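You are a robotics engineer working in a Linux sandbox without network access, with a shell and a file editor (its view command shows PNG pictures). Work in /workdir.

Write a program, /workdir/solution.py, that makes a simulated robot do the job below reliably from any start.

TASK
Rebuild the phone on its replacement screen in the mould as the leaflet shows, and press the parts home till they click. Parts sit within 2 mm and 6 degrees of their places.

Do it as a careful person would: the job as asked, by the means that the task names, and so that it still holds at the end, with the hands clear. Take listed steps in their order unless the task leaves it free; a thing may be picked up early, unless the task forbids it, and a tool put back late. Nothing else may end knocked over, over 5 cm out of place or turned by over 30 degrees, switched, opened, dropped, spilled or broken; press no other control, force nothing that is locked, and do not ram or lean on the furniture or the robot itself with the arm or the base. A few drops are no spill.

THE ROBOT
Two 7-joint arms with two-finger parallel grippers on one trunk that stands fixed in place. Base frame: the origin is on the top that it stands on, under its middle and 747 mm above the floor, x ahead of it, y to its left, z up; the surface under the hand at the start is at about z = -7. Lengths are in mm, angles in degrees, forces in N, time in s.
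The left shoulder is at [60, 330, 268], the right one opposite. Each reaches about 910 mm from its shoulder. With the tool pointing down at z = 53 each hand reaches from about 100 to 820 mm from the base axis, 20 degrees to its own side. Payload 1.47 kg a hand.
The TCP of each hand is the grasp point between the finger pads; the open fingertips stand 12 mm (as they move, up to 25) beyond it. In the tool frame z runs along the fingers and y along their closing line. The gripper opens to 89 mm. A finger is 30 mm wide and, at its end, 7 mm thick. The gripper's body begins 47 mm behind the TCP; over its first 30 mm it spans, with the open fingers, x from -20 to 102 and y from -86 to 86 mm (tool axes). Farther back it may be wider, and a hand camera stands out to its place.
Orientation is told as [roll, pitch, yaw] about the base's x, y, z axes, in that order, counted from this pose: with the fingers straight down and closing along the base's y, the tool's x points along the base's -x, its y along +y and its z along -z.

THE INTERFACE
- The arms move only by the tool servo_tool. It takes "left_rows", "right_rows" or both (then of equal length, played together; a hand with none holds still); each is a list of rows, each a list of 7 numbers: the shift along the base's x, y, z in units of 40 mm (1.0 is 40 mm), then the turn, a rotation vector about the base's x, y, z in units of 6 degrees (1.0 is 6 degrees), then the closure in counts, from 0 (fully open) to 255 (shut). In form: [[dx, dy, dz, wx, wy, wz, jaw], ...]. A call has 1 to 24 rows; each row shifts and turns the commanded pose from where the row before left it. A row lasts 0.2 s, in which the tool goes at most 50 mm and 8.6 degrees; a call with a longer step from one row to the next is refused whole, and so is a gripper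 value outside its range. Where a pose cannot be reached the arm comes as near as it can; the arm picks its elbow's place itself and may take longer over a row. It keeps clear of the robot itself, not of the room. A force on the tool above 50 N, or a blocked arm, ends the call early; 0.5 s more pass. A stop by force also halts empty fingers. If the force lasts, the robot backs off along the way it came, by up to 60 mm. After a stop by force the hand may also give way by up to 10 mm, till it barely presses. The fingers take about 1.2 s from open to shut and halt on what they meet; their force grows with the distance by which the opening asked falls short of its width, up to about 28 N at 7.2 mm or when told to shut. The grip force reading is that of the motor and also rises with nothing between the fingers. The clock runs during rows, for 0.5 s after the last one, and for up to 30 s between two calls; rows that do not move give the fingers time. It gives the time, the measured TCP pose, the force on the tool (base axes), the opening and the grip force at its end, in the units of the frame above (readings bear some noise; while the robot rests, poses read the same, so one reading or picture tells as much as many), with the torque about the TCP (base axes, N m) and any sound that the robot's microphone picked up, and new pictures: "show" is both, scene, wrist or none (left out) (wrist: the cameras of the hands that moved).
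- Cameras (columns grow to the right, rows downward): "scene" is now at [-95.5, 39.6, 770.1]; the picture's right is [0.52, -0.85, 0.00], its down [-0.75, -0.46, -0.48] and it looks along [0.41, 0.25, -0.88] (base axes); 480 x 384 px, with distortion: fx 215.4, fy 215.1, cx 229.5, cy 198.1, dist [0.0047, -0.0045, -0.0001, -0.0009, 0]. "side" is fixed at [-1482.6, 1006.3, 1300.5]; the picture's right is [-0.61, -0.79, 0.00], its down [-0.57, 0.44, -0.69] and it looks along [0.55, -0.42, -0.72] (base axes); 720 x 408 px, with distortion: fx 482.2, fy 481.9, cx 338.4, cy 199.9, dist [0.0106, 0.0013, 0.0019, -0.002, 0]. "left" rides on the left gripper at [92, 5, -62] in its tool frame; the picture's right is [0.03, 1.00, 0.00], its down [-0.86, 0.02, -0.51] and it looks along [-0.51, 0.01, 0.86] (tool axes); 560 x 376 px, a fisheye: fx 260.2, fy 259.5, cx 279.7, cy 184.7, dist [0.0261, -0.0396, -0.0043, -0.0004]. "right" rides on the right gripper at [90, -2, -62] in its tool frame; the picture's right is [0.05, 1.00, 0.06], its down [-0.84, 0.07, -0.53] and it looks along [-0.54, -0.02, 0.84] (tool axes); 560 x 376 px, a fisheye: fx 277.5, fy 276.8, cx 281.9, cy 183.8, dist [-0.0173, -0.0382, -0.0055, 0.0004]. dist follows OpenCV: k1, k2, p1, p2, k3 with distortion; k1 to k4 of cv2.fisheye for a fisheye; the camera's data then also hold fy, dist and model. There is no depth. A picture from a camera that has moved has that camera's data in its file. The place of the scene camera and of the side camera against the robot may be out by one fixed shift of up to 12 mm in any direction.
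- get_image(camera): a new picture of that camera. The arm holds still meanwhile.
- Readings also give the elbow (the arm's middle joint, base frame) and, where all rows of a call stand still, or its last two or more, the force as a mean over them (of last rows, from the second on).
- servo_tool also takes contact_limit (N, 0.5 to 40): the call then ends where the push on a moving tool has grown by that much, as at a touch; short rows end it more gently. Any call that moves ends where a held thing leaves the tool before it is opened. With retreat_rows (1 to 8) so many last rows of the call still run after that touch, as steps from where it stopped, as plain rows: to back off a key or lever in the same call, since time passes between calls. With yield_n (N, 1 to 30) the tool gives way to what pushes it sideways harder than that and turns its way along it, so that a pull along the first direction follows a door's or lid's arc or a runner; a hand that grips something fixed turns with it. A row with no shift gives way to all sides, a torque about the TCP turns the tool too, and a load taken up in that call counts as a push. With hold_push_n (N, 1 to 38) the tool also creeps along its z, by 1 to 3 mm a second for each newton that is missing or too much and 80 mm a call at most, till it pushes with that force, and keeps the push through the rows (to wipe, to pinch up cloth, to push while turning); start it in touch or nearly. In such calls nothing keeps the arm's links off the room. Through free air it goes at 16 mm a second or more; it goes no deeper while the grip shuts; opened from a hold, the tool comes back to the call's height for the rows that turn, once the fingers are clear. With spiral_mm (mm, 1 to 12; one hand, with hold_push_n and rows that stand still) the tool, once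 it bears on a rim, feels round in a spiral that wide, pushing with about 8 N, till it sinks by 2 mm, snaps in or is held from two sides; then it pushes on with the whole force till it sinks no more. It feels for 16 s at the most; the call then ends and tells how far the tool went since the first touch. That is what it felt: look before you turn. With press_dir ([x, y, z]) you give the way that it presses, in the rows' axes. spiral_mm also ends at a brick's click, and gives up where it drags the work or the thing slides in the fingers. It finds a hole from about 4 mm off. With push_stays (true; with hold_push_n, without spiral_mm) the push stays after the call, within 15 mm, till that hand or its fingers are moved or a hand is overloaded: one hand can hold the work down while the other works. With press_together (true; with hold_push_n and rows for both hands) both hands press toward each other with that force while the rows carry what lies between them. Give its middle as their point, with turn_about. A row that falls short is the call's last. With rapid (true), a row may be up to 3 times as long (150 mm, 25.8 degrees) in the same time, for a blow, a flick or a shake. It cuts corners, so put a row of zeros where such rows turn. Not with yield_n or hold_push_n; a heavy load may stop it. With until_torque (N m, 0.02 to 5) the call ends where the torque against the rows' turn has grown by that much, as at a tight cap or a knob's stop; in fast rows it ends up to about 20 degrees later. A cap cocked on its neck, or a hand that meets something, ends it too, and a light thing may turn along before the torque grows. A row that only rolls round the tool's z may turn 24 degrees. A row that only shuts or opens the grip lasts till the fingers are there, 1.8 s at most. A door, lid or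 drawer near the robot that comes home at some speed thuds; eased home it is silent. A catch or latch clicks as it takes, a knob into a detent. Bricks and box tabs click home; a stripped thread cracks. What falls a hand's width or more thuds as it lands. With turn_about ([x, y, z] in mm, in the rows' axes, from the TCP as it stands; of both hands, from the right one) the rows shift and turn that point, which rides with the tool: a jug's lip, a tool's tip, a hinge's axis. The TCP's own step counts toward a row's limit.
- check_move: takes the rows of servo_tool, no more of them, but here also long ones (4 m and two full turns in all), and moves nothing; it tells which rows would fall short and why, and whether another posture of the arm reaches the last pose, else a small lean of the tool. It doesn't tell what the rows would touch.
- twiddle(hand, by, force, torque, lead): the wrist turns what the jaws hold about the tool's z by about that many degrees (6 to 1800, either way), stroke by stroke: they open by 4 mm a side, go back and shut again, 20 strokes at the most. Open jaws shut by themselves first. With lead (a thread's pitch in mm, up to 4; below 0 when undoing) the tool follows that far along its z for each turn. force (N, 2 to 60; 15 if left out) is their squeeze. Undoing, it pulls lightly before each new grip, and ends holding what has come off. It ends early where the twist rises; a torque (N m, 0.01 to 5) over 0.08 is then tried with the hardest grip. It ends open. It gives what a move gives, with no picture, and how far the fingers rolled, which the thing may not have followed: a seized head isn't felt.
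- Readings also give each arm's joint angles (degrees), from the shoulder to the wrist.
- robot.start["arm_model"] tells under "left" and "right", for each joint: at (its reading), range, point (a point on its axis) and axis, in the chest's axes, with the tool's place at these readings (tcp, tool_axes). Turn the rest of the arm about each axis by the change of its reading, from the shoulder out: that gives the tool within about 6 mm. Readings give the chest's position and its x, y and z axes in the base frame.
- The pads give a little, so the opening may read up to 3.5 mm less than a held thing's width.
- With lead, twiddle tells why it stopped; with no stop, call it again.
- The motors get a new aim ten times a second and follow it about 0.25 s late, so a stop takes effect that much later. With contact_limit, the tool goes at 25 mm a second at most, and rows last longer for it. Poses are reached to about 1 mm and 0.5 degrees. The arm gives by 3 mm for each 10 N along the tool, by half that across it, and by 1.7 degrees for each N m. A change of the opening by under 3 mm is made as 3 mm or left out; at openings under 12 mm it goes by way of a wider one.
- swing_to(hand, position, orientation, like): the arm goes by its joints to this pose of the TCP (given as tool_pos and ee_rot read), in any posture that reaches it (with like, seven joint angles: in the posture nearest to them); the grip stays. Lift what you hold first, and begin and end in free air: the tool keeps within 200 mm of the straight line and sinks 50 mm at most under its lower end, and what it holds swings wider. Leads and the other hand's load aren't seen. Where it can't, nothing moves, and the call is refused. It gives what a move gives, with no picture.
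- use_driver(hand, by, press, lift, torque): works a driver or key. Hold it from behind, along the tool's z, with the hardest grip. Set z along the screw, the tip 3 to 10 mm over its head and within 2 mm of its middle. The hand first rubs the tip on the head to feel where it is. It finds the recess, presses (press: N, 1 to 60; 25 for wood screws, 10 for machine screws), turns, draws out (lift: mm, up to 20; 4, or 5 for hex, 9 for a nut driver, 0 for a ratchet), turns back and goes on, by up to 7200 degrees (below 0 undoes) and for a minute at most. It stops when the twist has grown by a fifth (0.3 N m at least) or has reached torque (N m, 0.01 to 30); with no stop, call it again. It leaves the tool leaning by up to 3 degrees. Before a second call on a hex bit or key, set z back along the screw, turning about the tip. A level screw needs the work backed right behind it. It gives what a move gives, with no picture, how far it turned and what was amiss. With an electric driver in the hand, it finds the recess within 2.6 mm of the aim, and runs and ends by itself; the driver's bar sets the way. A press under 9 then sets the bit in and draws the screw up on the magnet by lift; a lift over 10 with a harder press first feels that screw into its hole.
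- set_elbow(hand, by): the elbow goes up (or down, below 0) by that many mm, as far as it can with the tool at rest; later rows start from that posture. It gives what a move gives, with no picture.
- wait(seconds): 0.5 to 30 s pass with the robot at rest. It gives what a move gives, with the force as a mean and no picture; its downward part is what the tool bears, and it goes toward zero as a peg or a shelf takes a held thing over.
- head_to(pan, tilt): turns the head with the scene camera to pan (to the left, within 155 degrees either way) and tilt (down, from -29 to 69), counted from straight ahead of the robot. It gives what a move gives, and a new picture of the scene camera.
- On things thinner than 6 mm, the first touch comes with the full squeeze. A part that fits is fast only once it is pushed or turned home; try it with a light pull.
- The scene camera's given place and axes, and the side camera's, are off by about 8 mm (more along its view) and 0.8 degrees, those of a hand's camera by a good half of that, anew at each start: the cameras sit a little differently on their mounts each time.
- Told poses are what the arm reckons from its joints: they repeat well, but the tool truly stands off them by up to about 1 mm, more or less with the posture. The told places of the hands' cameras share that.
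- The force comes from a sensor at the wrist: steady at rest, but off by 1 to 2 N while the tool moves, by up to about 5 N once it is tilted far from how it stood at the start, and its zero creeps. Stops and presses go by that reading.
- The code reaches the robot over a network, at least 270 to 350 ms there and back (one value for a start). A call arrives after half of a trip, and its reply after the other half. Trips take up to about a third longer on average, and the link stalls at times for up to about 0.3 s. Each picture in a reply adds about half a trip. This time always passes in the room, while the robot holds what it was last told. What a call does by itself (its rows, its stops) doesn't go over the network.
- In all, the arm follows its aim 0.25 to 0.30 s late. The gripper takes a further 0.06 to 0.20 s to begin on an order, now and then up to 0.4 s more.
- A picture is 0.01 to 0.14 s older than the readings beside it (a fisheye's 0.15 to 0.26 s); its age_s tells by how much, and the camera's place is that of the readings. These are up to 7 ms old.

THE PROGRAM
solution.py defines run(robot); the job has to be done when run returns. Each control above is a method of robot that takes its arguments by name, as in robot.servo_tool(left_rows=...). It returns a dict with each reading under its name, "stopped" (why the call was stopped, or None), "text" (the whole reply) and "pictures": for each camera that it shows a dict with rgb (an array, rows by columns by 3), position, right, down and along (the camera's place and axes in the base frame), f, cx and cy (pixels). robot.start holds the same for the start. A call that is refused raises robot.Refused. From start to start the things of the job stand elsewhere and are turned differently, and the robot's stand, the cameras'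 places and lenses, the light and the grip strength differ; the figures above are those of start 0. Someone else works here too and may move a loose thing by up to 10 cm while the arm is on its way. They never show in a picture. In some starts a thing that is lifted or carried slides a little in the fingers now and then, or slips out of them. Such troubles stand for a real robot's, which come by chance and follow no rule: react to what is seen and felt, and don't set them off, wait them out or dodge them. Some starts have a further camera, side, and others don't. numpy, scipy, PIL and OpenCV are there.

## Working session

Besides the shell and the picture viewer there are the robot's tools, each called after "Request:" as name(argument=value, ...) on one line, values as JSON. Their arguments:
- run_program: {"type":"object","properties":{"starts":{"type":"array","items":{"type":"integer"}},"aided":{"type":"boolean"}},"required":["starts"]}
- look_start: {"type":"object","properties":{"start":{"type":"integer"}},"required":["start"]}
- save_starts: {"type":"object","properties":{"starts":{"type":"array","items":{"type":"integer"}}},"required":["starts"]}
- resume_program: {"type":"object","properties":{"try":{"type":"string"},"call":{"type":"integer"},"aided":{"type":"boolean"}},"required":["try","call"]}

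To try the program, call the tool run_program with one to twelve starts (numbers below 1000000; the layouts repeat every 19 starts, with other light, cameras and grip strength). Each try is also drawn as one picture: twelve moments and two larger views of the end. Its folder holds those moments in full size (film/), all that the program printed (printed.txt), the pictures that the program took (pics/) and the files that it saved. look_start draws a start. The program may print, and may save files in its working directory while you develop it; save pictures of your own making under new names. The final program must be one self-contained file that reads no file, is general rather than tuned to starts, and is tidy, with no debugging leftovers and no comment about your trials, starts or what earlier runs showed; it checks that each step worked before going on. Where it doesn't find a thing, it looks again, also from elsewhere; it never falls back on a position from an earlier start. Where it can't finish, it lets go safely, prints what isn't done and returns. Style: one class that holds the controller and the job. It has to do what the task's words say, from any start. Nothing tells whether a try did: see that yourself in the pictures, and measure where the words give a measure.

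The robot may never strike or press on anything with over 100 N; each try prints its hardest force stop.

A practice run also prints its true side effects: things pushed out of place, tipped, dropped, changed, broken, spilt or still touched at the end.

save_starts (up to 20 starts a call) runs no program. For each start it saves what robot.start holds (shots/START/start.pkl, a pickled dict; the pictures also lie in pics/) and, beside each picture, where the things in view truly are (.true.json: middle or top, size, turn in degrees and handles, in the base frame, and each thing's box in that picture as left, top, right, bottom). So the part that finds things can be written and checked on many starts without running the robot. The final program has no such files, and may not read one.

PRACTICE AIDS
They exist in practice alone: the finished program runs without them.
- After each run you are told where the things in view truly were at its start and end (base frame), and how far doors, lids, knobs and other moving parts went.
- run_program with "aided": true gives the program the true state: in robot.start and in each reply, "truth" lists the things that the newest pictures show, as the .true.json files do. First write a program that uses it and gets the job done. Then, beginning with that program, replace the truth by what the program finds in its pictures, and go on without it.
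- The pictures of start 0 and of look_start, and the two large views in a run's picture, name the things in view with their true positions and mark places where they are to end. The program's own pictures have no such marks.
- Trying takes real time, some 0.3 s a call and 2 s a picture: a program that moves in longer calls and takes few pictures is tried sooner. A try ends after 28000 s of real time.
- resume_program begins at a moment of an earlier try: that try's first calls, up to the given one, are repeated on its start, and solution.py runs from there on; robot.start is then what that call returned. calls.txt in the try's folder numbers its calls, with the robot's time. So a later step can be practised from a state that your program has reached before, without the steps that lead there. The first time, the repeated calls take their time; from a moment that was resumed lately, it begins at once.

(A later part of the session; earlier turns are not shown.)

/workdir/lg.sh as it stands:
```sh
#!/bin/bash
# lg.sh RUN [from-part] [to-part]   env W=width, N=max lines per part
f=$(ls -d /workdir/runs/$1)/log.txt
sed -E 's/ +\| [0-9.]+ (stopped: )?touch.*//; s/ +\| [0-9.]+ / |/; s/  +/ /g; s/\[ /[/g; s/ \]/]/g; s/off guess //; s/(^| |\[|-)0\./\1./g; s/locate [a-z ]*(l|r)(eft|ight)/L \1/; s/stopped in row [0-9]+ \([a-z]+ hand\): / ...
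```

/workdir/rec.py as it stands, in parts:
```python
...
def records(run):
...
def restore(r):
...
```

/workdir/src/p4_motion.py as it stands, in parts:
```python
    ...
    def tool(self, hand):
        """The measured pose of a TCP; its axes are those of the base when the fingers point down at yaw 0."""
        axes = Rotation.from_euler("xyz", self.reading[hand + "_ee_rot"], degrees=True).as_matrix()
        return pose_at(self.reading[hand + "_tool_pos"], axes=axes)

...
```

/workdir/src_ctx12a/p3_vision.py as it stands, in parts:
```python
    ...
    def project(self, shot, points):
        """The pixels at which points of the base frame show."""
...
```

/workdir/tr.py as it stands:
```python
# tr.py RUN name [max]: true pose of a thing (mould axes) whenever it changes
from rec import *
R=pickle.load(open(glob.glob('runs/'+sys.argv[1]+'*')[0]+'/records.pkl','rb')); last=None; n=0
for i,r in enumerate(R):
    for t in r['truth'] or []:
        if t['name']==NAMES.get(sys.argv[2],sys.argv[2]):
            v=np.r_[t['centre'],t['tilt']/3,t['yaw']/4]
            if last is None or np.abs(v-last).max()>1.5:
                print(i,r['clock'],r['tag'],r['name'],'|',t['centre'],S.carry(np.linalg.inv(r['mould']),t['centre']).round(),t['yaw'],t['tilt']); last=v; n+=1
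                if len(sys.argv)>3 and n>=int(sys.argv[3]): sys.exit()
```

Request:
run_program(starts=[3005,3024,3002,3003,3004,3007,3009,3010,3011,3013,3015,3016], aided=true)

```text
start 3005: the program ran to its end; ended at 2998 s after 771 calls; force stops 1, the hardest at 50 N; side effects: pressed on wally+ with the arm or base; picture: runs/062_start3005/film.png
truly, at the start (base frame, mm): replacement screen middle [144.0, -64.0, 12.0], turned 135.0 degrees; small earpiece middle [428.0, 350.0, 13.0], turned -137.0 degrees; coin motor middle [439.0, 237.0, 13.0], turned 48.0 degrees; middle frame middle [81.0, -135.0, 13.0], turned 140.0 degrees; green main board middle [503.0, 304.0, 13.0], turned -148.0 degrees; square camera middle [388.0, 313.0, 14.0], turned 47.0 degrees; blue socket board middle [517.0, 433.0, 13.0], turned 41.0 degrees; black loudspeaker middle [471.0, 389.0, 13.0], turned 65.0 degrees; flat battery middle [571.0, 358.0, 14.0], turned 21.0 degrees; steel shield middle [470.0, 269.0, 13.0], turned -161.0 degrees; blue rear cover middle [213.0, 10.0, 10.0], turned 140.0 degrees; leaflet middle [582.0, 71.0, 122.0], turned -137.0 degrees; component rest middle [483.0, 340.0, 4.0], turned -137.0 degrees; shell rest middle [147.0, -60.0, 4.0], turned -133.0 degrees
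truly, at the end (base frame, mm): replacement screen middle [295.0, 176.0, 20.0], turned -130.0 degrees; small earpiece middle [428.0, 350.0, 13.0], turned -137.0 degrees; middle frame middle [295.0, 176.0, 23.0], turned -130.0 degrees; green main board middle [268.0, 144.0, 24.0], turned -131.0 degrees; square camera middle [273.0, 124.0, 26.0], turned -35.0 degrees; blue socket board middle [517.0, 433.0, 13.0], turned 41.0 degrees; black loudspeaker middle [471.0, 389.0, 13.0], turned 65.0 degrees; flat battery middle [571.0, 358.0, 14.0], turned 21.0 degrees; steel shield middle [470.0, 269.0, 13.0], turned -161.0 degrees; blue rear cover middle [213.0, 10.0, 10.0], turned 140.0 degrees
Trying again: the fingers missed the camera.
Trying again: the fingers missed the camera.
Trying again: the fingers missed the camera.
Trying again: the fingers missed the camera.
Trying again: the fingers missed the camera.
Trying again: the fingers missed the camera.
Trying again: the fingers do not feel the camera.
Trying again: the fingers missed the camera.
Trying again: the camera is no longer seen where it was.
Trying again: the right hand was stopped: stopped in row 1 (right hand): the arm was blocked (forearm on something outside); the commanded pose is now the measured one.
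Trying again: the right hand was stopped: stopped in row 5 (right hand): the arm was blocked (forearm on something outside); the commanded pose is now the measured one.
Trying again: the fingers missed the camera.
Trying again: the camera is no longer seen where it was.
Stopped: the camera would not go home. Not done: camera, earpiece, socket board, motor, loudspeaker, battery, shield, cover.
END 2998.3 3

start 3024: the program ran to its end; ended at 1407 s after 515 calls; force stops 0; side effects: none; picture: runs/062_start3024/film.png
truly, at the start (base frame, mm): replacement screen middle [144.0, -64.0, 12.0], turned 135.0 degrees; small earpiece middle [428.0, 350.0, 13.0], turned -137.0 degrees; middle frame middle [81.0, -135.0, 13.0], turned 140.0 degrees; green main board middle [503.0, 304.0, 13.0], turned -148.0 degrees; square camera middle [388.0, 313.0, 14.0], turned 47.0 degrees; blue socket board middle [517.0, 433.0, 13.0], turned 41.0 degrees; black loudspeaker middle [471.0, 389.0, 13.0], turned 65.0 degrees; flat battery middle [571.0, 358.0, 14.0], turned 21.0 degrees; steel shield middle [470.0, 269.0, 13.0], turned -161.0 degrees; blue rear cover middle [213.0, 10.0, 10.0], turned 140.0 degrees; leaflet middle [582.0, 71.0, 122.0], turned -137.0 degrees; component rest middle [483.0, 340.0, 4.0], turned -137.0 degrees; shell rest middle [147.0, -60.0, 4.0], turned -133.0 degrees
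truly, at the end (base frame, mm): replacement screen middle [295.0, 176.0, 20.0], turned -131.0 degrees; coin motor middle [310.0, 225.0, 25.0], turned -25.0 degrees; middle frame middle [295.0, 176.0, 23.0], turned -131.0 degrees; green main board middle [268.0, 144.0, 24.0], turned -132.0 degrees; square camera middle [274.0, 126.0, 26.0], turned 139.0 degrees; blue socket board middle [331.0, 209.0, 24.0], turned -133.0 degrees; black loudspeaker middle [331.0, 209.0, 27.0], turned -131.0 degrees; flat battery middle [299.0, 181.0, 25.0], turned -131.0 degrees; steel shield middle [272.0, 149.0, 26.0], turned -131.0 degrees; blue rear cover middle [295.0, 176.0, 28.0], turned -130.0 degrees
END 1406.5 11

start 3002: the program ran to its end; ended at 4012 s after 1085 calls; force stops 0; side effects: none; picture: runs/062_start3002/film.png
truly, at the start (base frame, mm): replacement screen middle [263.0, 535.0, 10.0], turned 166.0 degrees; small earpiece middle [193.0, -14.0, 10.0], turned 91.0 degrees; coin motor middle [295.0, -57.0, 10.0], turned 88.0 degrees; middle frame middle [247.0, 445.0, 10.0], turned 145.0 degrees; green main board middle [267.0, 38.0, 10.0], turned -52.0 degrees; square camera middle [214.0, -66.0, 11.0], turned -93.0 degrees; blue socket board middle [174.0, 45.0, 10.0], turned 126.0 degrees; black loudspeaker middle [159.0, 108.0, 10.0], turned 101.0 degrees; flat battery middle [241.0, 114.0, 11.0], turned -73.0 degrees; steel shield middle [283.0, -13.0, 9.0], turned -84.0 degrees; blue rear cover middle [280.0, 618.0, 7.0], turned -17.0 degrees; leaflet middle [536.0, 251.0, 117.0], turned -73.0 degrees; component rest middle [225.0, 30.0, 1.0], turned -73.0 degrees; shell rest middle [262.0, 531.0, 1.0], turned -102.0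 degrees
truly, at the end (base frame, mm): replacement screen middle [294.0, 284.0, 15.0], turned -91.0 degrees; small earpiece middle [294.0, 232.0, 19.0], turned 89.0 degrees; middle frame middle [294.0, 284.0, 18.0], turned -91.0 degrees; green main board middle [294.0, 244.0, 19.0], turned -89.0 degrees; square camera middle [310.0, 234.0, 20.0], turned 180.0 degrees; blue socket board middle [300.0, 330.0, 19.0], turned -91.0 degrees; black loudspeaker middle [300.0, 330.0, 21.0], turned -91.0 degrees; flat battery middle [294.0, 291.0, 20.0], turned -91.0 degrees; steel shield middle [294.0, 250.0, 21.0], turned -91.0 degrees; blue rear cover middle [280.0, 618.0, 7.0], turned -17.0 degrees; leaflet middle [536.0, 251.0, 117.0], turned -73.0 degrees
Trying again: the motor is no longer seen where it was.
Trying again: the motor is no longer seen where it was.
Trying again: the motor is no longer seen where it was.
Trying again: the motor is no longer seen where it was.
Trying again: the motor is no longer seen where it was.
Trying again: the motor is no longer seen where it was.
Trying again: the motor is no longer seen where it was.
Stopped: the motor would not go home. Not done: motor, cover.
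END 4012.3 9

start 3003: the program ran to its end; ended at 1444 s after 532 calls; force stops 0; side effects: none; picture: runs/062_start3003/film.png
truly, at the start (base frame, mm): replacement screen middle [155.0, 113.0, 8.0], turned 47.0 degrees; small earpiece middle [358.0, -386.0, 7.0], turned -53.0 degrees; middle frame middle [197.0, 28.0, 9.0], turned 29.0 degrees; green main board middle [426.0, -315.0, 7.0], turned -48.0 degrees; square camera middle [476.0, -417.0, 8.0], turned -56.0 degrees; blue socket board middle [297.0, -265.0, 7.0], turned -62.0 degrees; black loudspeaker middle [328.0, -322.0, 7.0], turned 113.0 degrees; flat battery middle [385.0, -226.0, 8.0], turned 135.0 degrees; steel shield middle [449.0, -370.0, 7.0], turned 107.0 degrees; blue rear cover middle [102.0, 182.0, 6.0], turned -153.0 degrees; leaflet middle [519.0, -27.0, 117.0], turned -49.0 degrees; component rest middle [382.0, -332.0, -1.0], turned -63.0 degrees; shell rest middle [150.0, 109.0, -1.0], turned -58.0 degrees
truly, at the end (base frame, mm): replacement screen middle [259.0, -86.0, 13.0], turned -50.0 degrees; middle frame middle [259.0, -86.0, 16.0], turned -50.0 degrees; green main board middle [284.0, -116.0, 17.0], turned -51.0 degrees; blue socket board middle [233.0, -47.0, 17.0], turned -48.0 degrees; black loudspeaker middle [233.0, -47.0, 19.0], turned -49.0 degrees; flat battery middle [254.0, -81.0, 18.0], turned -49.0 degrees; steel shield middle [280.0, -111.0, 19.0], turned -50.0 degrees; blue rear cover middle [259.0, -86.0, 20.0], turned -49.0 degrees
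END 1443.8 11

start 3004: the program ran to its end; ended at 1362 s after 495 calls; force stops 0; side effects: none; picture: runs/062_start3004/film.png
truly, at the start (base frame, mm): replacement screen middle [301.0, -339.0, 12.0], turned -173.0 degrees; small earpiece middle [330.0, 107.0, 13.0], turned 45.0 degrees; coin motor middle [325.0, 224.0, 13.0], turned 41.0 degrees; middle frame middle [308.0, -434.0, 12.0], turned -173.0 degrees; green main board middle [247.0, 149.0, 12.0], turned 36.0 degrees; square camera middle [380.0, 153.0, 14.0], turned -117.0 degrees; blue socket board middle [280.0, 60.0, 12.0], turned 19.0 degrees; black loudspeaker middle [229.0, 6.0, 13.0], turned 71.0 degrees; flat battery middle [170.0, 77.0, 14.0], turned 47.0 degrees; steel shield middle [284.0, 188.0, 12.0], turned 33.0 degrees; blue rear cover middle [317.0, -525.0, 9.0], turned -176.0 degrees; shell rest middle [307.0, -429.0, 3.0], turned 95.0 degrees; battery carton middle [583.0, 223.0, 90.0], turned -98.0 degrees; component rest middle [271.0, 113.0, 4.0], turned 45.0 degrees; leaflet middle [599.0, -155.0, 123.0], turned -90.0 degrees; battery carton middle [584.0, 232.0, 52.0], turned -104.0 degrees
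truly, at the end (base frame, mm): replacement screen middle [277.0, -144.0, 18.0], turned -89.0 degrees; small earpiece middle [277.0, -195.0, 22.0], turned -89.0 degrees; coin motor middle [256.0, -98.0, 22.0], turned -112.0 degrees; middle frame middle [277.0, -144.0, 21.0], turned -89.0 degrees; green main board middle [277.0, -184.0, 22.0], turned -89.0 degrees; square camera middle [294.0, -194.0, 23.0], turned -179.0 degrees; blue socket board middle [282.0, -97.0, 22.0], turned -89.0 degrees; black loudspeaker middle [282.0, -97.0, 24.0], turned -90.0 degrees; flat battery middle [277.0, -137.0, 23.0], turned -89.0 degrees; steel shield middle [277.0, -178.0, 24.0], turned -90.0 degrees; blue rear cover middle [277.0, -144.0, 25.0], turned -89.0 degrees
END 1361.6 11

start 3007: the program ran to its end; ended at 2828 s after 791 calls; force stops 0; side effects: none; picture: runs/062_start3007/film.png
truly, at the start (base frame, mm): replacement screen middle [309.0, 432.0, 8.0], turned -177.0 degrees; small earpiece middle [162.0, -43.0, 9.0], turned -116.0 degrees; coin motor middle [138.0, -102.0, 9.0], turned -97.0 degrees; middle frame middle [318.0, 529.0, 9.0], turned 6.0 degrees; green main board middle [261.0, -50.0, 8.0], turned -112.0 degrees; square camera middle [224.0, -151.0, 10.0], turned 70.0 degrees; blue socket board middle [214.0, 83.0, 8.0], turned 59.0 degrees; black loudspeaker middle [187.0, 23.0, 9.0], turned -116.0 degrees; flat battery middle [298.0, 45.0, 9.0], turned 58.0 degrees; steel shield middle [243.0, -102.0, 8.0], turned -84.0 degrees; blue rear cover middle [315.0, 612.0, 6.0], turned -178.0 degrees; leaflet middle [623.0, 277.0, 116.0], turned -93.0 degrees; component rest middle [220.0, -26.0, 0.0], turned -112.0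 degrees; shell rest middle [315.0, 526.0, 0.0], turned -94.0 degrees
truly, at the end (base frame, mm): replacement screen middle [325.0, 266.0, 15.0], turned -93.0 degrees; small earpiece middle [322.0, 214.0, 19.0], turned 87.0 degrees; middle frame middle [325.0, 266.0, 18.0], turned -94.0 degrees; green main board middle [323.0, 226.0, 19.0], turned -94.0 degrees; square camera middle [338.0, 215.0, 20.0], turned 175.0 degrees; blue socket board middle [334.0, 312.0, 19.0], turned -94.0 degrees; black loudspeaker middle [201.0, 35.0, 0.0], turned -114.0 degrees; flat battery middle [301.0, 42.0, 9.0], turned 57.0 degrees; steel shield middle [241.0, -103.0, 8.0], turned -86.0 degrees; blue rear cover middle [315.0, 612.0, 6.0], turned -178.0 degrees
Trying again: the fingers missed the motor.
Trying again: the fingers missed the motor.
Trying again: the fingers missed the motor.
Trying again: the fingers missed the motor.
Trying again: the motor is no longer seen where it was.
Trying again: the fingers missed the motor.
Stopped: the motor would not go home. Not done: motor, loudspeaker, battery, shield, cover.
END 2828.1 6

start 3009: the program ran to its end; ended at 1653 s after 627 calls; force stops 0; side effects: none; picture: runs/062_start3009/film.png
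truly, at the start (base frame, mm): replacement screen middle [253.0, 370.0, 12.0], turned 125.0 degrees; small earpiece middle [184.0, -139.0, 12.0], turned 99.0 degrees; middle frame middle [311.0, 461.0, 13.0], turned 118.0 degrees; green main board middle [275.0, -127.0, 12.0], turned -110.0 degrees; square camera middle [262.0, -221.0, 13.0], turned -98.0 degrees; blue socket board middle [194.0, -79.0, 11.0], turned -102.0 degrees; black loudspeaker middle [201.0, -11.0, 12.0], turned 88.0 degrees; flat battery middle [293.0, -32.0, 13.0], turned -101.0 degrees; steel shield middle [271.0, -167.0, 11.0], turned 97.0 degrees; blue rear cover middle [365.0, 539.0, 10.0], turned -31.0 degrees; leaflet middle [563.0, 182.0, 132.0], turned -110.0 degrees; shell rest middle [312.0, 457.0, 3.0], turned -125.0 degrees; component rest middle [233.0, -111.0, 3.0], turned -98.0 degrees; battery carton middle [666.0, 498.0, 95.0], turned -117.0 degrees; battery carton middle [670.0, 506.0, 55.0], turned -123.0 degrees; battery carton middle [666.0, 498.0, 15.0], turned -116.0 degrees
truly, at the end (base frame, mm): replacement screen middle [305.0, 160.0, 17.0], turned -96.0 degrees; middle frame middle [305.0, 160.0, 20.0], turned -96.0 degrees; green main board middle [300.0, 120.0, 21.0], turned -97.0 degrees; blue socket board middle [315.0, 205.0, 21.0], turned -99.0 degrees; black loudspeaker middle [315.0, 205.0, 24.0], turned -96.0 degrees; flat battery middle [305.0, 166.0, 22.0], turned -96.0 degrees; steel shield middle [301.0, 127.0, 23.0], turned -96.0 degrees; blue rear cover middle [305.0, 160.0, 24.0], turned -96.0 degrees
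Trying again: the fingers missed the screen.
Trying again: the fingers missed the screen.
Trying again: the fingers missed the screen.
Trying again: the fingers missed the screen.
END 1653.0 11

start 3010: the program ran to its end; ended at 1864 s after 653 calls; force stops 1, the hardest at 50 N; side effects: none; picture: runs/062_start3010/film.png
truly, at the start (base frame, mm): replacement screen middle [223.0, 601.0, 16.0], turned -1.0 degrees; small earpiece middle [144.0, 4.0, 16.0], turned 74.0 degrees; coin motor middle [144.0, -55.0, 16.0], turned 76.0 degrees; middle frame middle [220.0, 517.0, 17.0], turned -23.0 degrees; green main board middle [236.0, 28.0, 15.0], turned -103.0 degrees; square camera middle [239.0, -63.0, 17.0], turned -77.0 degrees; blue socket board middle [143.0, 126.0, 15.0], turned -74.0 degrees; black loudspeaker middle [144.0, 62.0, 16.0], turned 81.0 degrees; flat battery middle [241.0, 113.0, 16.0], turned 114.0 degrees; steel shield middle [239.0, -16.0, 15.0], turned 100.0 degrees; blue rear cover middle [231.0, 686.0, 14.0], turned 179.0 degrees; leaflet middle [464.0, 172.0, 142.0], turned -100.0 degrees; component rest middle [190.0, 37.0, 7.0], turned -89.0 degrees; shell rest middle [227.0, 603.0, 7.0], turned -93.0 degrees
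truly, at the end (base frame, mm): replacement screen middle [197.0, 283.0, 21.0], turned -92.0 degrees; small earpiece middle [212.0, 206.0, 10.0], turned 152.0 degrees; middle frame middle [197.0, 283.0, 24.0], turned -92.0 degrees; green main board middle [196.0, 245.0, 25.0], turned -91.0 degrees; square camera middle [212.0, 234.0, 26.0], turned -89.0 degrees; blue socket board middle [143.0, 126.0, 15.0], turned -74.0 degrees; black loudspeaker middle [144.0, 62.0, 16.0], turned 81.0 degrees; flat battery middle [241.0, 113.0, 16.0], turned 114.0 degrees; steel shield middle [239.0, -16.0, 15.0], turned 100.0 degrees; blue rear cover middle [231.0, 686.0, 14.0], turned 179.0 degrees; leaflet middle [464.0, 172.0, 142.0], turned -100.0 degrees
Trying again: the fingers missed the earpiece.
Trying again: the fingers missed the earpiece.
Trying again: something is in the way of the earpiece.
Trying again: something is in the way of the earpiece.
Trying again: the left hand cannot reach the earpiece.
Trying again: something is in the way of the earpiece.
Trying again: something is in the way of the earpiece.
Trying again: something is in the way of the earpiece.
Trying again: something is in the way of the earpiece.
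Trying again: something is in the way of the earpiece.
Trying again: something is in the way of the earpiece.
Trying again: something is in the way of the earpiece.
Trying again: something is in the way of the earpiece.
Trying again: something is in the way of the earpiece.
Trying again: the fingers missed the earpiece.
Trying again: the fingers missed the earpiece.
Trying again: the fingers missed the earpiece.
Trying again: something is in the way of the earpiece.
Trying again: the left hand cannot reach the earpiece.
Trying again: the fingers missed the earpiece.
Trying again: something is in the way of the earpiece.
Trying again: something is in the way of the earpiece.
Trying again: the left hand cannot reach the earpiece.
Trying again: something is in the way of the earpiece.
Trying again: the fingers missed the earpiece.
Stopped: the earpiece would not go home. Not done: earpiece, socket board, motor, loudspeaker, battery, shield, cover.
END 1863.6 4

start 3011: the program ran to its end; ended at 1412 s after 523 calls; force stops 1, the hardest at 50 N; side effects: none; picture: runs/062_start3011/film.png
truly, at the start (base frame, mm): replacement screen middle [357.0, 187.0, 11.0], turned 38.0 degrees; small earpiece middle [220.0, -326.0, 12.0], turned -82.0 degrees; coin motor middle [217.0, -382.0, 12.0], turned -84.0 degrees; middle frame middle [310.0, 268.0, 12.0], turned -134.0 degrees; green main board middle [313.0, -304.0, 11.0], turned -95.0 degrees; square camera middle [304.0, -399.0, 13.0], turned -93.0 degrees; blue socket board middle [222.0, -269.0, 11.0], turned 85.0 degrees; black loudspeaker middle [228.0, -203.0, 12.0], turned -89.0 degrees; flat battery middle [319.0, -217.0, 12.0], turned 86.0 degrees; steel shield middle [309.0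, -351.0, 11.0], turned -94.0 degrees; blue rear cover middle [248.0, 343.0, 9.0], turned 34.0 degrees; leaflet middle [544.0, -41.0, 128.0], turned -90.0 degrees; component rest middle [266.0, -295.0, 3.0], turned -93.0 degrees; shell rest middle [305.0, 267.0, 3.0], turned -55.0 degrees
truly, at the end (base frame, mm): replacement screen middle [289.0, -5.0, 18.0], turned -88.0 degrees; middle frame middle [289.0, -5.0, 21.0], turned -88.0 degrees; green main board middle [290.0, -45.0, 21.0], turned -87.0 degrees; blue socket board middle [293.0, 41.0, 21.0], turned -86.0 degrees; black loudspeaker middle [293.0, 41.0, 24.0], turned -84.0 degrees; flat battery middle [289.0, 1.0, 23.0], turned -88.0 degrees; steel shield middle [290.0, -38.0, 24.0], turned -88.0 degrees; blue rear cover middle [289.0, -5.0, 25.0], turned -87.0 degrees
END 1411.8 11

start 3013: the program ran to its end; ended at 1499 s after 521 calls; force stops 0; side effects: none; picture: runs/062_start3013/film.png
truly, at the start (base frame, mm): replacement screen middle [253.0, 457.0, 9.0], turned 7.0 degrees; middle frame middle [250.0, 540.0, 9.0], turned 2.0 degrees; green main board middle [225.0, 28.0, 8.0], turned -97.0 degrees; blue socket board middle [161.0, 100.0, 8.0], turned 48.0 degrees; black loudspeaker middle [180.0, 157.0, 9.0], turned 94.0 degrees; flat battery middle [260.0, 117.0, 9.0], turned 65.0 degrees; steel shield middle [215.0, -17.0, 8.0], turned 59.0 degrees; blue rear cover middle [240.0, 636.0, 6.0], turned 8.0 degrees; leaflet middle [492.0, 313.0, 125.0], turned -85.0 degrees; shell rest middle [247.0, 542.0, 0.0], turned -84.0 degrees; component rest middle [190.0, 51.0, 0.0], turned -109.0 degrees
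truly, at the end (base frame, mm): replacement screen middle [231.0, 311.0, 16.0], turned -89.0 degrees; middle frame middle [231.0, 311.0, 19.0], turned -89.0 degrees; green main board middle [232.0, 271.0, 20.0], turned -88.0 degrees; blue socket board middle [236.0, 359.0, 20.0], turned -91.0 degrees; black loudspeaker middle [236.0, 359.0, 22.0], turned -88.0 degrees; flat battery middle [231.0, 318.0, 21.0], turned -89.0 degrees; steel shield middle [231.0, 277.0, 22.0], turned -89.0 degrees; blue rear cover middle [231.0, 311.0, 23.0], turned -89.0 degrees; leaflet middle [492.0, 313.0, 125.0], turned -85.0 degrees
END 1499.2 11

start 3015: the program ran to its end; ended at 2157 s after 764 calls; force stops 0; side effects: none; picture: runs/062_start3015/film.png
truly, at the start (base frame, mm): replacement screen middle [257.0, 383.0, 6.0], turned -7.0 degrees; small earpiece middle [219.0, -52.0, 8.0], turned -85.0 degrees; coin motor middle [224.0, -108.0, 8.0], turned -71.0 degrees; middle frame middle [234.0, 484.0, 7.0], turned 17.0 degrees; green main board middle [298.0, -17.0, 8.0], turned -85.0 degrees; square camera middle [305.0, -113.0, 9.0], turned -63.0 degrees; blue socket board middle [210.0, 68.0, 8.0], turned -67.0 degrees; black loudspeaker middle [211.0, 10.0, 8.0], turned -74.0 degrees; flat battery middle [292.0, 70.0, 9.0], turned -90.0 degrees; steel shield middle [303.0, -67.0, 8.0], turned 86.0 degrees; blue rear cover middle [207.0, 578.0, 4.0], turned -164.0 degrees; leaflet middle [470.0, 100.0, 118.0], turned -86.0 degrees; component rest middle [257.0, -15.0, -1.0], turned -85.0 degrees
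truly, at the end (base frame, mm): replacement screen middle [186.0, 232.0, 14.0], turned -93.0 degrees; middle frame middle [186.0, 232.0, 17.0], turned -93.0 degrees; green main board middle [185.0, 191.0, 18.0], turned -92.0 degrees; blue socket board middle [194.0, 280.0, 18.0], turned -93.0 degrees; black loudspeaker middle [194.0, 280.0, 20.0], turned -93.0 degrees; flat battery middle [187.0, 239.0, 19.0], turned -92.0 degrees; steel shield middle [185.0, 198.0, 20.0], turned -92.0 degrees; blue rear cover middle [186.0, 232.0, 21.0], turned -93.0 degrees; leaflet middle [470.0, 100.0, 118.0], turned -86.0 degrees
Trying again: the socket board did not get to the mould.
Trying again: the fingers missed the motor.
Trying again: something is in the way of the cover.
END 2157.1 11

start 3016: the program ran to its end; ended at 1454 s after 523 calls; force stops 0; side effects: none; picture: runs/062_start3016/film.png
truly, at the start (base frame, mm): replacement screen middle [343.0, 178.0, 10.0], turned 26.0 degrees; middle frame middle [281.0, 247.0, 11.0], turned 36.0 degrees; green main board middle [334.0, -359.0, 9.0], turned -68.0 degrees; blue socket board middle [242.0, -248.0, 9.0], turned 101.0 degrees; black loudspeaker middle [241.0, -321.0, 9.0], turned -80.0 degrees; flat battery middle [337.0, -262.0, 10.0], turned 102.0 degrees; steel shield middle [328.0, -412.0, 9.0], turned 67.0 degrees; blue rear cover middle [229.0, 319.0, 8.0], turned 35.0 degrees; leaflet middle [522.0, -125.0, 119.0], turned -84.0 degrees; shell rest middle [283.0, 250.0, 1.0], turned -49.0 degrees; battery carton middle [580.0, 405.0, 93.0], turned -35.0 degrees
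truly, at the end (base frame, mm): replacement screen middle [315.0, -65.0, 16.0], turned -85.0 degrees; middle frame middle [315.0, -65.0, 19.0], turned -85.0 degrees; green main board middle [318.0, -104.0, 20.0], turned -85.0 degrees; blue socket board middle [317.0, -18.0, 19.0], turned -85.0 degrees; black loudspeaker middle [317.0, -18.0, 22.0], turned -85.0 degrees; flat battery middle [314.0, -58.0, 21.0], turned -85.0 degrees; steel shield middle [318.0, -98.0, 22.0], turned -85.0 degrees; blue rear cover middle [315.0, -65.0, 23.0], turned -85.0 degrees
END 1454.1 11
```

```bash
cd /workdir; cp -r src src_ctx12b
N=30 W=165 ./lg.sh 062_start3005 camera; echo; N=16 W=165 ./lg.sh 062_start3010 earpiece
```

```text
== camera 520.1
 L l {0: .91} 2 [1.2 -. -.6 . -. 4.3] z -7.42
 way left (0,0,0,90,0,0,4.6,0) 4.8 risk .0 r 329 297
 ll .87 1.0 [.07 -.13 -.] grip False [.33 .73 -.85] 10.8 10.8 [-.5 -.4 .] lifted 10.8 [. -.1 -.2]
 held .75 .74 [-.03 .09 -.04 -. . .06] put 0 False [-. -.01 -.87] fall 5.5
 L l 180 {0: .3,90: .1,180: .68} 18 [.4 1.6 -.3 5.2 2.8 -2.1] z 4.19
 way left (0,180,9,0,0,0,.1,0) 4.0 risk .0 r 297 245
 ll .57 1.0 [-.06 -.05 .] grip True [.07 -1. 5.36] 10.8 .0 [-1.7 1.1 3.6] lifted .0 [.1 . .]
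TA: the fingers missed the camera.
 L r 180 {0: .31,90: .18,180: .5} 18 [-1. -1.3 .3 -1.7 -2.5 5.] z 4.91
 |left hand out of reach,approached as far as the arm can: row 1
 elbow left 18 [-.2 .4 .4 .1 .1 -.4]
 L r 180 {0: .3,90: .18,180: .57} 18 [-.8 -1.3 -.3 -.7 -1.8 3.] z 4.33
 way right (0,0,-9,90,0,0,.1,0) 1.7 risk .8 r 506 615
 ll .51 1.0 [.04 -.08 .03] |the force on the tool passed its limit at 50 N
grip True [-2.05 -3.07 6.34] 10.8 .0 [.2 .5 .1] lifted .0 [-.2 .3 -.2]
TA: the fingers missed the camera.
 |right hand out of reach,approached as far as the arm can: row 1
 elbow right 27 [-.1 -.1 .8 . . -.]
 L r 180 {0: .36,90: .18,180: .39} 16 [1.3 -1. -.6 -14.1 7.8 -174.5] z 3.71
 |left hand out of reach,approached as far as the arm can: row 1
 elbow left 21 [-.7 .1 .4 .1 . -.]
 |left hand out of reach,approached as far as the arm can: row 1
 elbow left 34 [.2 -.3 .1 . -.1 -.]
 sighting 10 .78 [116. -131. 4.] 180
 |left hand out of reach,approached as far as the arm can: row 1
 elbow left 6 [-.1 -.2 .3 -.1 .1 .1]
 L r 180 {0: .05,90: .27,180: .62} 14 [.7 -1. 2.7 .3 4. .8] z -12.5
 way right (1,180,-13,270,0,0,.1,0) 1.4 risk .0 r 220 625
 ll .43 1.0 [. .32 -.] grip True [-.27 -.06 -.69] 10.8 .0 [. .5 .3] lifted .0 [. -.3 -.1]

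== earpiece 731.8
 L r {0: .92} 2 [-.2 -.4 .8 -. -. 1.2] z -5.29
 way right (0,0,0,180,3,0,4.0,10) 5.3 risk 1.0 r 344 576
 ll .92 1.0 [-.06 -.17 .05] grip False [-.04 .3 -.14] 6.8 6.3 [-.1 .4 .3] lifted 6.3 [.1 .1 -.2]
 held .85 .41 [.04 -1.63 -.07 -1.56 .04 .01] |the held thing left the tool
put 0 True [.22 .44 7.2] fall 3.9
 L r {0: .83,90: -.24,180: -.03} 6 [-2.6 -.8 1.5 -. . -43.9] z 5.61
 way right (0,180,9,0,-12,0,4.1,12) 9.9 risk 2.7 r 583 578
 ll .88 1.0 [.15 -. -.09] |the force on the tool passed its limit at 50 N
grip True [.87 -.21 2.92] 6.8 .0 [-.4 -.7 1.8] lifted .0 [.1 .2 .]
TA: the fingers missed the earpiece.
 |right hand out of reach,approached as far as the arm can: row 1
 elbow right 16 [.3 . . . -. .]
 L r {0: .83,90: -.1,180: .19} 6 [-.1 -1.3 -.5 -9.9 12.5 -3.2] z 5.32
 way right (0,180,13,0,-3,9,4.3,15) 18.5 risk 8.3 r 585 580
 ll .91 1.0 [.09 .35 -.01] grip True [.9 -.95 3.96] 6.8 .0 [.8 -.1 1.8] lifted .0 [.2 .4 .2]
```

```bash
cd /workdir && N=22 W=165 ./lg.sh 062_start3007 motor; echo; N=14 W=165 ./lg.sh 062_start3002 motor loud;  W=165 ./lg.sh 062_start3002 shield | awk '/== motor/{p=1} p&&k++<12'; for a in "062_start3005 camera" "062_start3010 earpiece" "062_start3007 motor" "062_start3002 motor"; do python3 tr.py $a | head -9 | cut -c1-110; echo; done
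```

```text
== motor 943.3
 |left hand out of reach,approached as far as the arm can: row 1
 elbow left 17 [.4 -. .1 -.1 -.1 -.2]
 |left hand out of reach,approached as far as the arm can: row 1
 elbow left 19 [-.3 -. -.3 . . .1]
 L l {0: -.32} 2 [-1. 3.3 -3. -. . -.3] z -10.3
 |right hand out of reach,approached as far as the arm can: row 1
 elbow right 16 [.6 -.7 -.2 -.2 -.1 .1]
 |left hand out of reach,approached as far as the arm can: row 1
 elbow left 53 [.5 . -.1 -.1 -.2 .]
 L l 90 {0: -.33,90: .51,180: .47} 13 [-.5 3.1 -5.8 -3.8 -2.4 108.1] z -13.06
 |left hand out of reach,approached as far as the arm can: row 1
 elbow left 31 [-. .3 -.3 -.1 -. -.2]
 sighting 0 1.12 [180. 36. -1.] 90
 L l 90 {0: -.26,90: .7,180: .59} 14 [-1.8 -.9 3.6 . -. 6.5] z -12.08
 |right hand out of reach,approached as far as the arm can: row 1
 elbow right 21 [-.6 -.1 -.6 -.3 -.2 .3]
 sighting 0 1.26 [215. -156. -2.] 180
 L r 180 {0: -.42,90: .31,180: .38} 13 [1.6 5.3 4.6 . -. 2.9] z -11.04
 |left hand out of reach,approached as far as the arm can: row 1
 elbow left 4 [-1.2 .6 -.1 -. -.1 -.]
 sighting 0 1.02 [133. -103. -2.] 180

== motor 905.1
 |left hand out of reach,approached as far as the arm can: row 1
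 elbow left 25 [-.3 -.1 .2 -.1 -.1 -.]
 L l {0: .92} 2 [2.1 2.1 .6 . -. 2.2] z -6.49
 way left (0,180,0,285,0,0,4.3,0) 3.6 risk .0 r 455 221
 ll .78 1.0 [-.15 -.61 .] grip False [-.24 -.54 -.75] 9.6 9.6 [-.5 .6 -.1] lifted 9.6 [.1 -.1 -.2]
 held .69 .77 [.03 -1.07 .02 . . .] put 0 False [-.02 . .13] fall 5.1
 L l {0: .88,90: .03,180: .07} 6 [-1.9 .1 -.5 4. 17.8 -.2] z 3.98
 offset [-1.8 .27 .71 3.99 17.8 -.16]
 rest ('left',4) -1.0 touch 25 -1.22 slid [-3.3 . -.] [-3.6 -.2 -1.8 -.1] [. .3 -.5]
 |left hand out of reach,approached as far as the arm can: row 1
 elbow left 16 [-.6 -.1 .1 .1 -.1 -.5]
 L l {0: .87,90: -.08,180: .03} 6 [.4 -. -1.3 . . -12.2] z 2.86
 offset [.29 .07 -.4 -.01 . -.14]
== motor 1511.0
 L l 90 {0: .06,90: .9,180: .53} 15 [.3 13. .8 -. -. 87.6] z 3.93
 way left (0,180,-13,0,0,0,4.4,35) 7.3 risk .0 r 241 237
 ll -.08 1.0 [-.24 -.02 .] TA: the motor is no longer seen where it was.
 L l 90 {0: -.38,90: .88,180: .51} 15 [.4 .7 -.2 . . -178.8] z 3.8
 way left (0,0,13,0,0,0,4.4,35) 8.8 risk .0 r 216 238
 ll -.41 1.0 [.3 .02 .] TA: the motor is no longer seen where it was.
 L l 90 {0: -.34,90: .88,180: .51} 16 [-.3 .3 .6 -. . -1.1] z 4.39
 way left (0,0,9,0,0,0,6.7,35) 11.1 risk .0 r 220 237
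 ll -.38 1.0 [.26 .08 .] TA: the motor is no longer seen where it was.
 L l 90 {0: -.34,90: .86,180: .55} 15 [.4 -. -1.1 -. . .6] z 3.4
 way left (0,0,13,0,0,0,4.4,35) 13.3 risk .0 r 215 238
0 59.2 cal mould | [388.0, 313.0, 14.0] [-166.  -18.   -5.] 47.0 0
23 563.7 held camera | [273.0, 125.0, 35.0] [52. 15. 16.] 139.0 0
24 580.2 locate camera | [275.0, 124.0, 26.0] [52. 18.  7.] -44.0 170
26 649.6 locate camera | [276.0, 125.0, 26.0] [50. 19.  7.] -38.0 177
29 722.3 locate camera | [273.0, 124.0, 26.0] [53. 17.  7.] -35.0 177

4 176.0 survey None | [144.0, 4.0, 16.0] [280. -46.  -4.] 74.0 0
31 778.8 held earpiece | [195.0, 233.0, 35.0] [50. -1. 16.] 88.0 8
32 791.8 locate earpiece | [194.0, 235.0, 27.0] [48. -2.  7.] 42.0 5
34 828.2 locate earpiece | [194.0, 236.0, 27.0] [47. -2.  8.] 41.0 14
37 919.5 locate earpiece | [196.0, 234.0, 27.0] [49.  0.  8.] 39.0 0
38 959.0 locate earpiece | [199.0, 212.0, 10.0] [71.  4. -9.] 157.0 0
56 1389.2 locate earpiece | [198.0, 210.0, 10.0] [ 73.   4. -10.] 158.0 0
68 1669.4 locate earpiece | [196.0, 211.0, 10.0] [ 72.   1. -10.] 159.0 0
74 1803.3 locate earpiece | [213.0, 206.0, 10.0] [ 76.  18. -11.] 152.0 0

0 58.9 cal mould | [138.0, -102.0, 9.0] [ 380. -164.   -5.] -97.0 0

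4 179.8 survey None | [295.0, -57.0, 10.0] [341.   8.  -4.] 88.0 0
39 964.6 held motor | [274.0, 330.0, 31.0] [-46. -20.  17.] 70.0 0
40 989.7 locate motor | [275.0, 332.0, 20.0] [-48. -19.   6.] 73.0 13
41 1022.4 locate motor | [275.0, 330.0, 19.0] [-46. -19.   5.] 74.0 0
46 1116.9 locate loudspeaker | [138.0, 364.0, -6.0] [ -77. -156.  -20.] 49.0 0
```

```bash
cd /workdir && sed -i "s/| grep -v '^\\\\s\*\$' |/| grep -v '^\\\\s*\$' | grep -v 'can: row 1\$\\\\|^ elbow' |/" lg.sh && W=170 ./lg.sh 062_start3002 motor batt | tail -n +9; echo; grep "^survey" runs/062_start3007/log.txt | cut -c1-500; W=150 ./lg.sh 062_start3007 earpiece motor; cat tr.py; cat rec.py | head -30
```

```text
 L l {0: .87,90: -.08,180: .03} 6 [.4 -. -1.3 . . -12.2] z 2.86
 offset [.29 .07 -.4 -.01 . -.14]
 rest ('left',2) .0 touch 0 .49 pressed [-1. . 10.] [-.38 -.12 .19] False
 L l {0: .84,90: -.48,180: -.37} 6 [. -.3 -.1 -. . -12.7] z 2.73
 offset [.42 -.32 -.53 -.01 .01 .22]
== loudspeaker 1050.6
 L l {0: .92} 2 [-.4 -2.2 .7 -. . 3.3] z -6.35
 way left (0,0,0,0,0,0,2.6,0) 1.3 risk .0 r 243 240
 ll .94 1.0 [.55 -.06 -.21] grip False [-.12 .08 .36] 32.5 32.3 [-.3 .7 .4] lifted 32.3 [. .1 .1]
 held .7 .89 [1.6 -.23 -.2 -. . -.47] put 0 True [.19 -1.35 -.19] fall 2.1
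 L l {0: .84,180: .07} 4 [.3 -.5 -.8 . . -.3] z 5.77
 offset [-.35 -.24 .43 -.01 .01 -.4]
 rest ('left',2) .0 touch 0 1.65 |heard: snap
pressed [-2. -1. 20.] [.33 -.11 .05] True
 L l {0: .83,180: .08} 4 [.4 .5 -1.2 . . -.1] z 4.88
 offset [.12 -.07 -.46 -.02 .01 -.58]

survey 68 {'screen': (0.74, 311, 432, 180), 'frame': (0.87, 319, 530, 7), 'main board': (0.9, 259, -50, -112), 'camera': (0.77, 222, -152, 87), 'earpiece': (0.91, 161, -43, 66), 'socket board': (0.89, 214, 83, 60), 'motor': (0.92, 138, -103, 0), 'loudspeaker': (0.96, 186, 23, -120), 'battery': (0.96, 298, 45, 60), 'shield': (0.94, 242, -102, -83), 'cover': (0.89, 316, 614, 180)}
== earpiece 701.0
 L r {0: .94} 2 [.6 -.7 -.6 . -. -2.] z -7.55
 way right (0,0,0,0,0,0,4.5,0) 2.2 risk .0 r 305 603
 ll .88 1.0 [-.02 .28 .05] grip False [.07 -.52 -.46] 7.0 6.8 [-.5 .8 .1] lifted 6.8 [-.4 -.2 -.1]
 held .69 .46 [-.08 .54 .03 . -. -.02] put 4 False [.02 .29 .04] fall 5.0
 L r {0: .91,90: -.11,180: -.07} 6 [.4 .4 -1.9 -. . -.5] z 2.72
 offset [.5 -.11 -.56 -. . -.54]
 rest ('right',0) .0 touch 0 .46 pressed [-1. -2. 9.] [.03 .27 .26] False
 L r {0: .91,90: -.09,180: -.03} 6 [.1 -.1 -.1 -. . .5] z 2.74
 offset [.6 -.23 -.54 -. . -.04]
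== socket board 813.4
 L l {0: .9} 4 [-4.5 -22.4 -4. 7.9 -34.9 24.] z -10.92
 way left (0,0,13,0,0,0,5.9,0) 8.1 risk .0 r 315 275
 ll .91 1.0 [.14 .99 -.23] grip False [-.68 -.36 -.54] 34.4 34.3 [-2.7 . 4.5] lifted 34.3 [-.1 . -.2]
 held .68 .89 [.71 .22 -.01 . -. -.25] put 2 False [-.03 -.27 .42] fall 6.4
 L l {0: .86,180: .35} 4 [1.5 .3 -.1 . -. -.2] z 4.28
 offset [.42 .19 1.03 -.01 . .]
 rest ('left',2) .0 touch 0 1.81 |heard: snap
pressed [-2. 1. 20.] [.16 -.05 .11] True
 L l {0: .9,180: .39} 4 [-.1 .2 -1.2 . -. -.1] z 3.18
 offset [.1 .28 -.08 -.01 . .05]
# tr.py RUN name [max]: true pose of a thing (mould axes) whenever it changes
from rec import *
R=pickle.load(open(glob.glob('runs/'+sys.argv[1]+'*')[0]+'/records.pkl','rb')); last=None; n=0
for i,r in enumerate(R):
    for t in r['truth'] or []:
        if t['name']==NAMES.get(sys.argv[2],sys.argv[2]):
            v=np.r_[t['centre'],t['tilt']/3,t['yaw']/4]
            if last is None or np.abs(v-last).max()>1.5:
                print(i,r['clock'],r['tag'],r['name'],'|',t['centre'],S.carry(np.linalg.inv(r['mould']),t['centre']).round(),t['yaw'],t['tilt']); last=v; n+=1
                if len(sys.argv)>3 and n>=int(sys.argv[3]): sys.exit()
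from dev import *
_G=pickle.load(open('/workdir/gains.pkl','rb'))
def records(run):
    d=sorted(glob.glob(f'/workdir/runs/{run}*'))[0]; R=pickle.load(open(d+'/records.pkl','rb'))
    idx={}
    for f in sorted(glob.glob(d+'/pics/*.json')):
        if 'true' not in f: idx.setdefault(tuple(np.round(json.load(open(f))['position'],1)),[]).append(f[:-5]+'.png')
    keys=list(idx); K=np.array(keys)
    for r in R:
        r['dir']=d; r.setdefault('gain',_G.get((run,r['hand']),np.ones(3)))
        for s in r['shots']:
            dd=np.linalg.norm(K-np.array(s['lens']['position']),axis=1); s['files']=[f for k in np.flatnonzero(dd<0.3) for f in idx[keys[k]]]
    return R
_B=fake(9)
def restore(r):
    B=_B; h=r['hand']; B.mount[h]=r['mount'].copy(); B.scales={k:r['scale'] for k in S.HANDS}; B.mould={k:r['mould'].copy() for k in S.HANDS}; B.phone=r['phone'].copy(); B.seated=list(r['seated']); B.working=h; B.roll={n:(r.get("roll") or 180*bool(r.get("upturned")))*(n==r["name"]) for n in S.SHAPES}; B.gain[h]=np.float32(r['gain'])
    shots=[]
    for s in r['shots']:
        for f in s['files']:
            rgb=cv2.imread(f)[...,::-1]
            if int(rgb.sum())==s['total']: break
        else: raise KeyError('picture missing')
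        shots.append(B.make_shot(h,dict(s['lens'],rgb=rgb.copy()),s['tool'],s['opening']))
    return B,shots
```

```bash
cd /workdir && for n in "component rest" "socket board" loudspeaker battery; do python3 tr.py 062_start3007 "$n" 4 | cut -c1-110; done; python3 - <<'E'
from rec import *
R=records('062_start3007')
for i,r in enumerate(R[:48]):
    t=[t for t in r['truth'] or [] if t['name']=='coin motor']
    if t: print(i,r['clock'],r['tag'],r['name'],r['hand'],t[0]['centre'],t[0]['tilt'],end=' ; ')
print()
ims=[]
rs=[r for r in R if r['tag']=='locate' and r['name']=='motor'][:1]+[r for r in R if r['tag']=='locate' and r['name']=='socket board'][:1]
for r in rs:
    B,shots=restore(r); row=[]
    for s in shots:
        im=s.lens['rgb'].copy(); u,v=B.project(s,r['guess'][:3,3]).astype(int); cv2.circle(im,(u,v),22,(255,0,0),1); row.append(im)
        print(r['name'],r['hand'],s.tool[:3,3].round(),r['guess'][:3,3].round())
    ims.append(np.hstack(row))
cv2.imwrite('v/a.png',np.vstack(ims)[...,::-1])
E
```

```text
0 58.9 cal mould | [220.0, -26.0, 0.0] [299. -87. -14.] -112.0 0
0 58.9 cal mould | [214.0, 83.0, 8.0] [ 191. -100.   -6.] 59.0 0
30 751.6 held earpiece | [231.0, 67.0, 4.0] [204. -82. -10.] 85.0 35
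35 884.4 held socket board | [334.0, 311.0, 31.0] [-44.   6.  17.] -94.0 1
36 909.2 locate socket board | [334.0, 312.0, 20.0] [-46.   6.   6.] -94.0 0
0 58.9 cal mould | [187.0, 23.0, 9.0] [ 252. -123.   -5.] -116.0 0
30 751.6 held earpiece | [190.0, 28.0, 9.0] [ 246. -120.   -5.] -129.0 0
61 1399.8 locate motor | [192.0, 27.0, 9.0] [ 248. -118.   -5.] -123.0 0
62 1452.5 locate motor | [198.0, 32.0, 5.0] [ 242. -112.   -9.] -114.0 41
0 58.9 cal mould | [298.0, 45.0, 9.0] [224. -14.  -5.] 58.0 0
30 751.6 held earpiece | [301.0, 42.0, 9.0] [225. -10.  -5.] 57.0 0
0 58.9 cal mould left [138.0, -102.0, 9.0] 0 ; 5 225.3 survey None right [138.0, -102.0, 9.0] 0 ; 6 241.8 survey None right [138.0, -102.0, 9.0] 0 ; 7 269.0 survey None left [138.0, -102.0, 9.0] 0 ; 8 289.4 locate screen left [138.0, -102.0, 9.0] 0 ; 9 296.9 pre screen left [138.0, -102.0, 9.0] 0 ; 10 314.4 held screen left [138.0, -102.0, 9.0] 0 ; 11 332.4 locate screen left [138.0, -102.0, 9.0] 0 ; 12 364.7 locate screen left [138.0, -102.0, 9.0] 0 ; 13 384.2 locate frame left [138.0, -102.0, 9.0] 0 ; 14 393.9 pre frame left [138.0, -102.0, 9.0] 0 ; 15 412.6 held frame left [138.0, -102.0, 9.0] 0 ; 16 430.0 locate frame left [138.0, -102.0, 9.0] 0 ; 17 466.4 locate frame left [138.0, -102.0, 9.0] 0 ; 18 492.3 locate main board left [138.0, -102.0, 9.0] 0 ; 19 498.8 pre main board left [138.0, -102.0, 9.0] 0 ; 20 516.3 held main board left [138.0, -102.0, 9.0] 0 ; 21 543.1 locate main board left [138.0, -102.0, 9.0] 0 ; 22 578.5 locate main board left [138.0, -102.0, 9.0] 0 ; 23 614.5 locate camera right [138.0, -102.0, 9.0] 0 ; 26 666.6 locate camera right [138.0, -102.0, 9.0] 0 ; 27 701.0 locate camera right [138.0, -102.0, 9.0] 0 ; 28 718.7 locate earpiece right [138.0, -102.0, 9.0] 0 ; 29 729.8 pre earpiece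 right [138.0, -102.0, 9.0] 0 ; 
motor left [ 103. -103.   61.] [ 138. -103.    7.]
motor left [171. -91.  62.] [ 138. -103.    7.]
socket board left [240. 106.  62.] [214.  83.   7.]
socket board left [183.  70.  62.] [214.  83.   7.]
```

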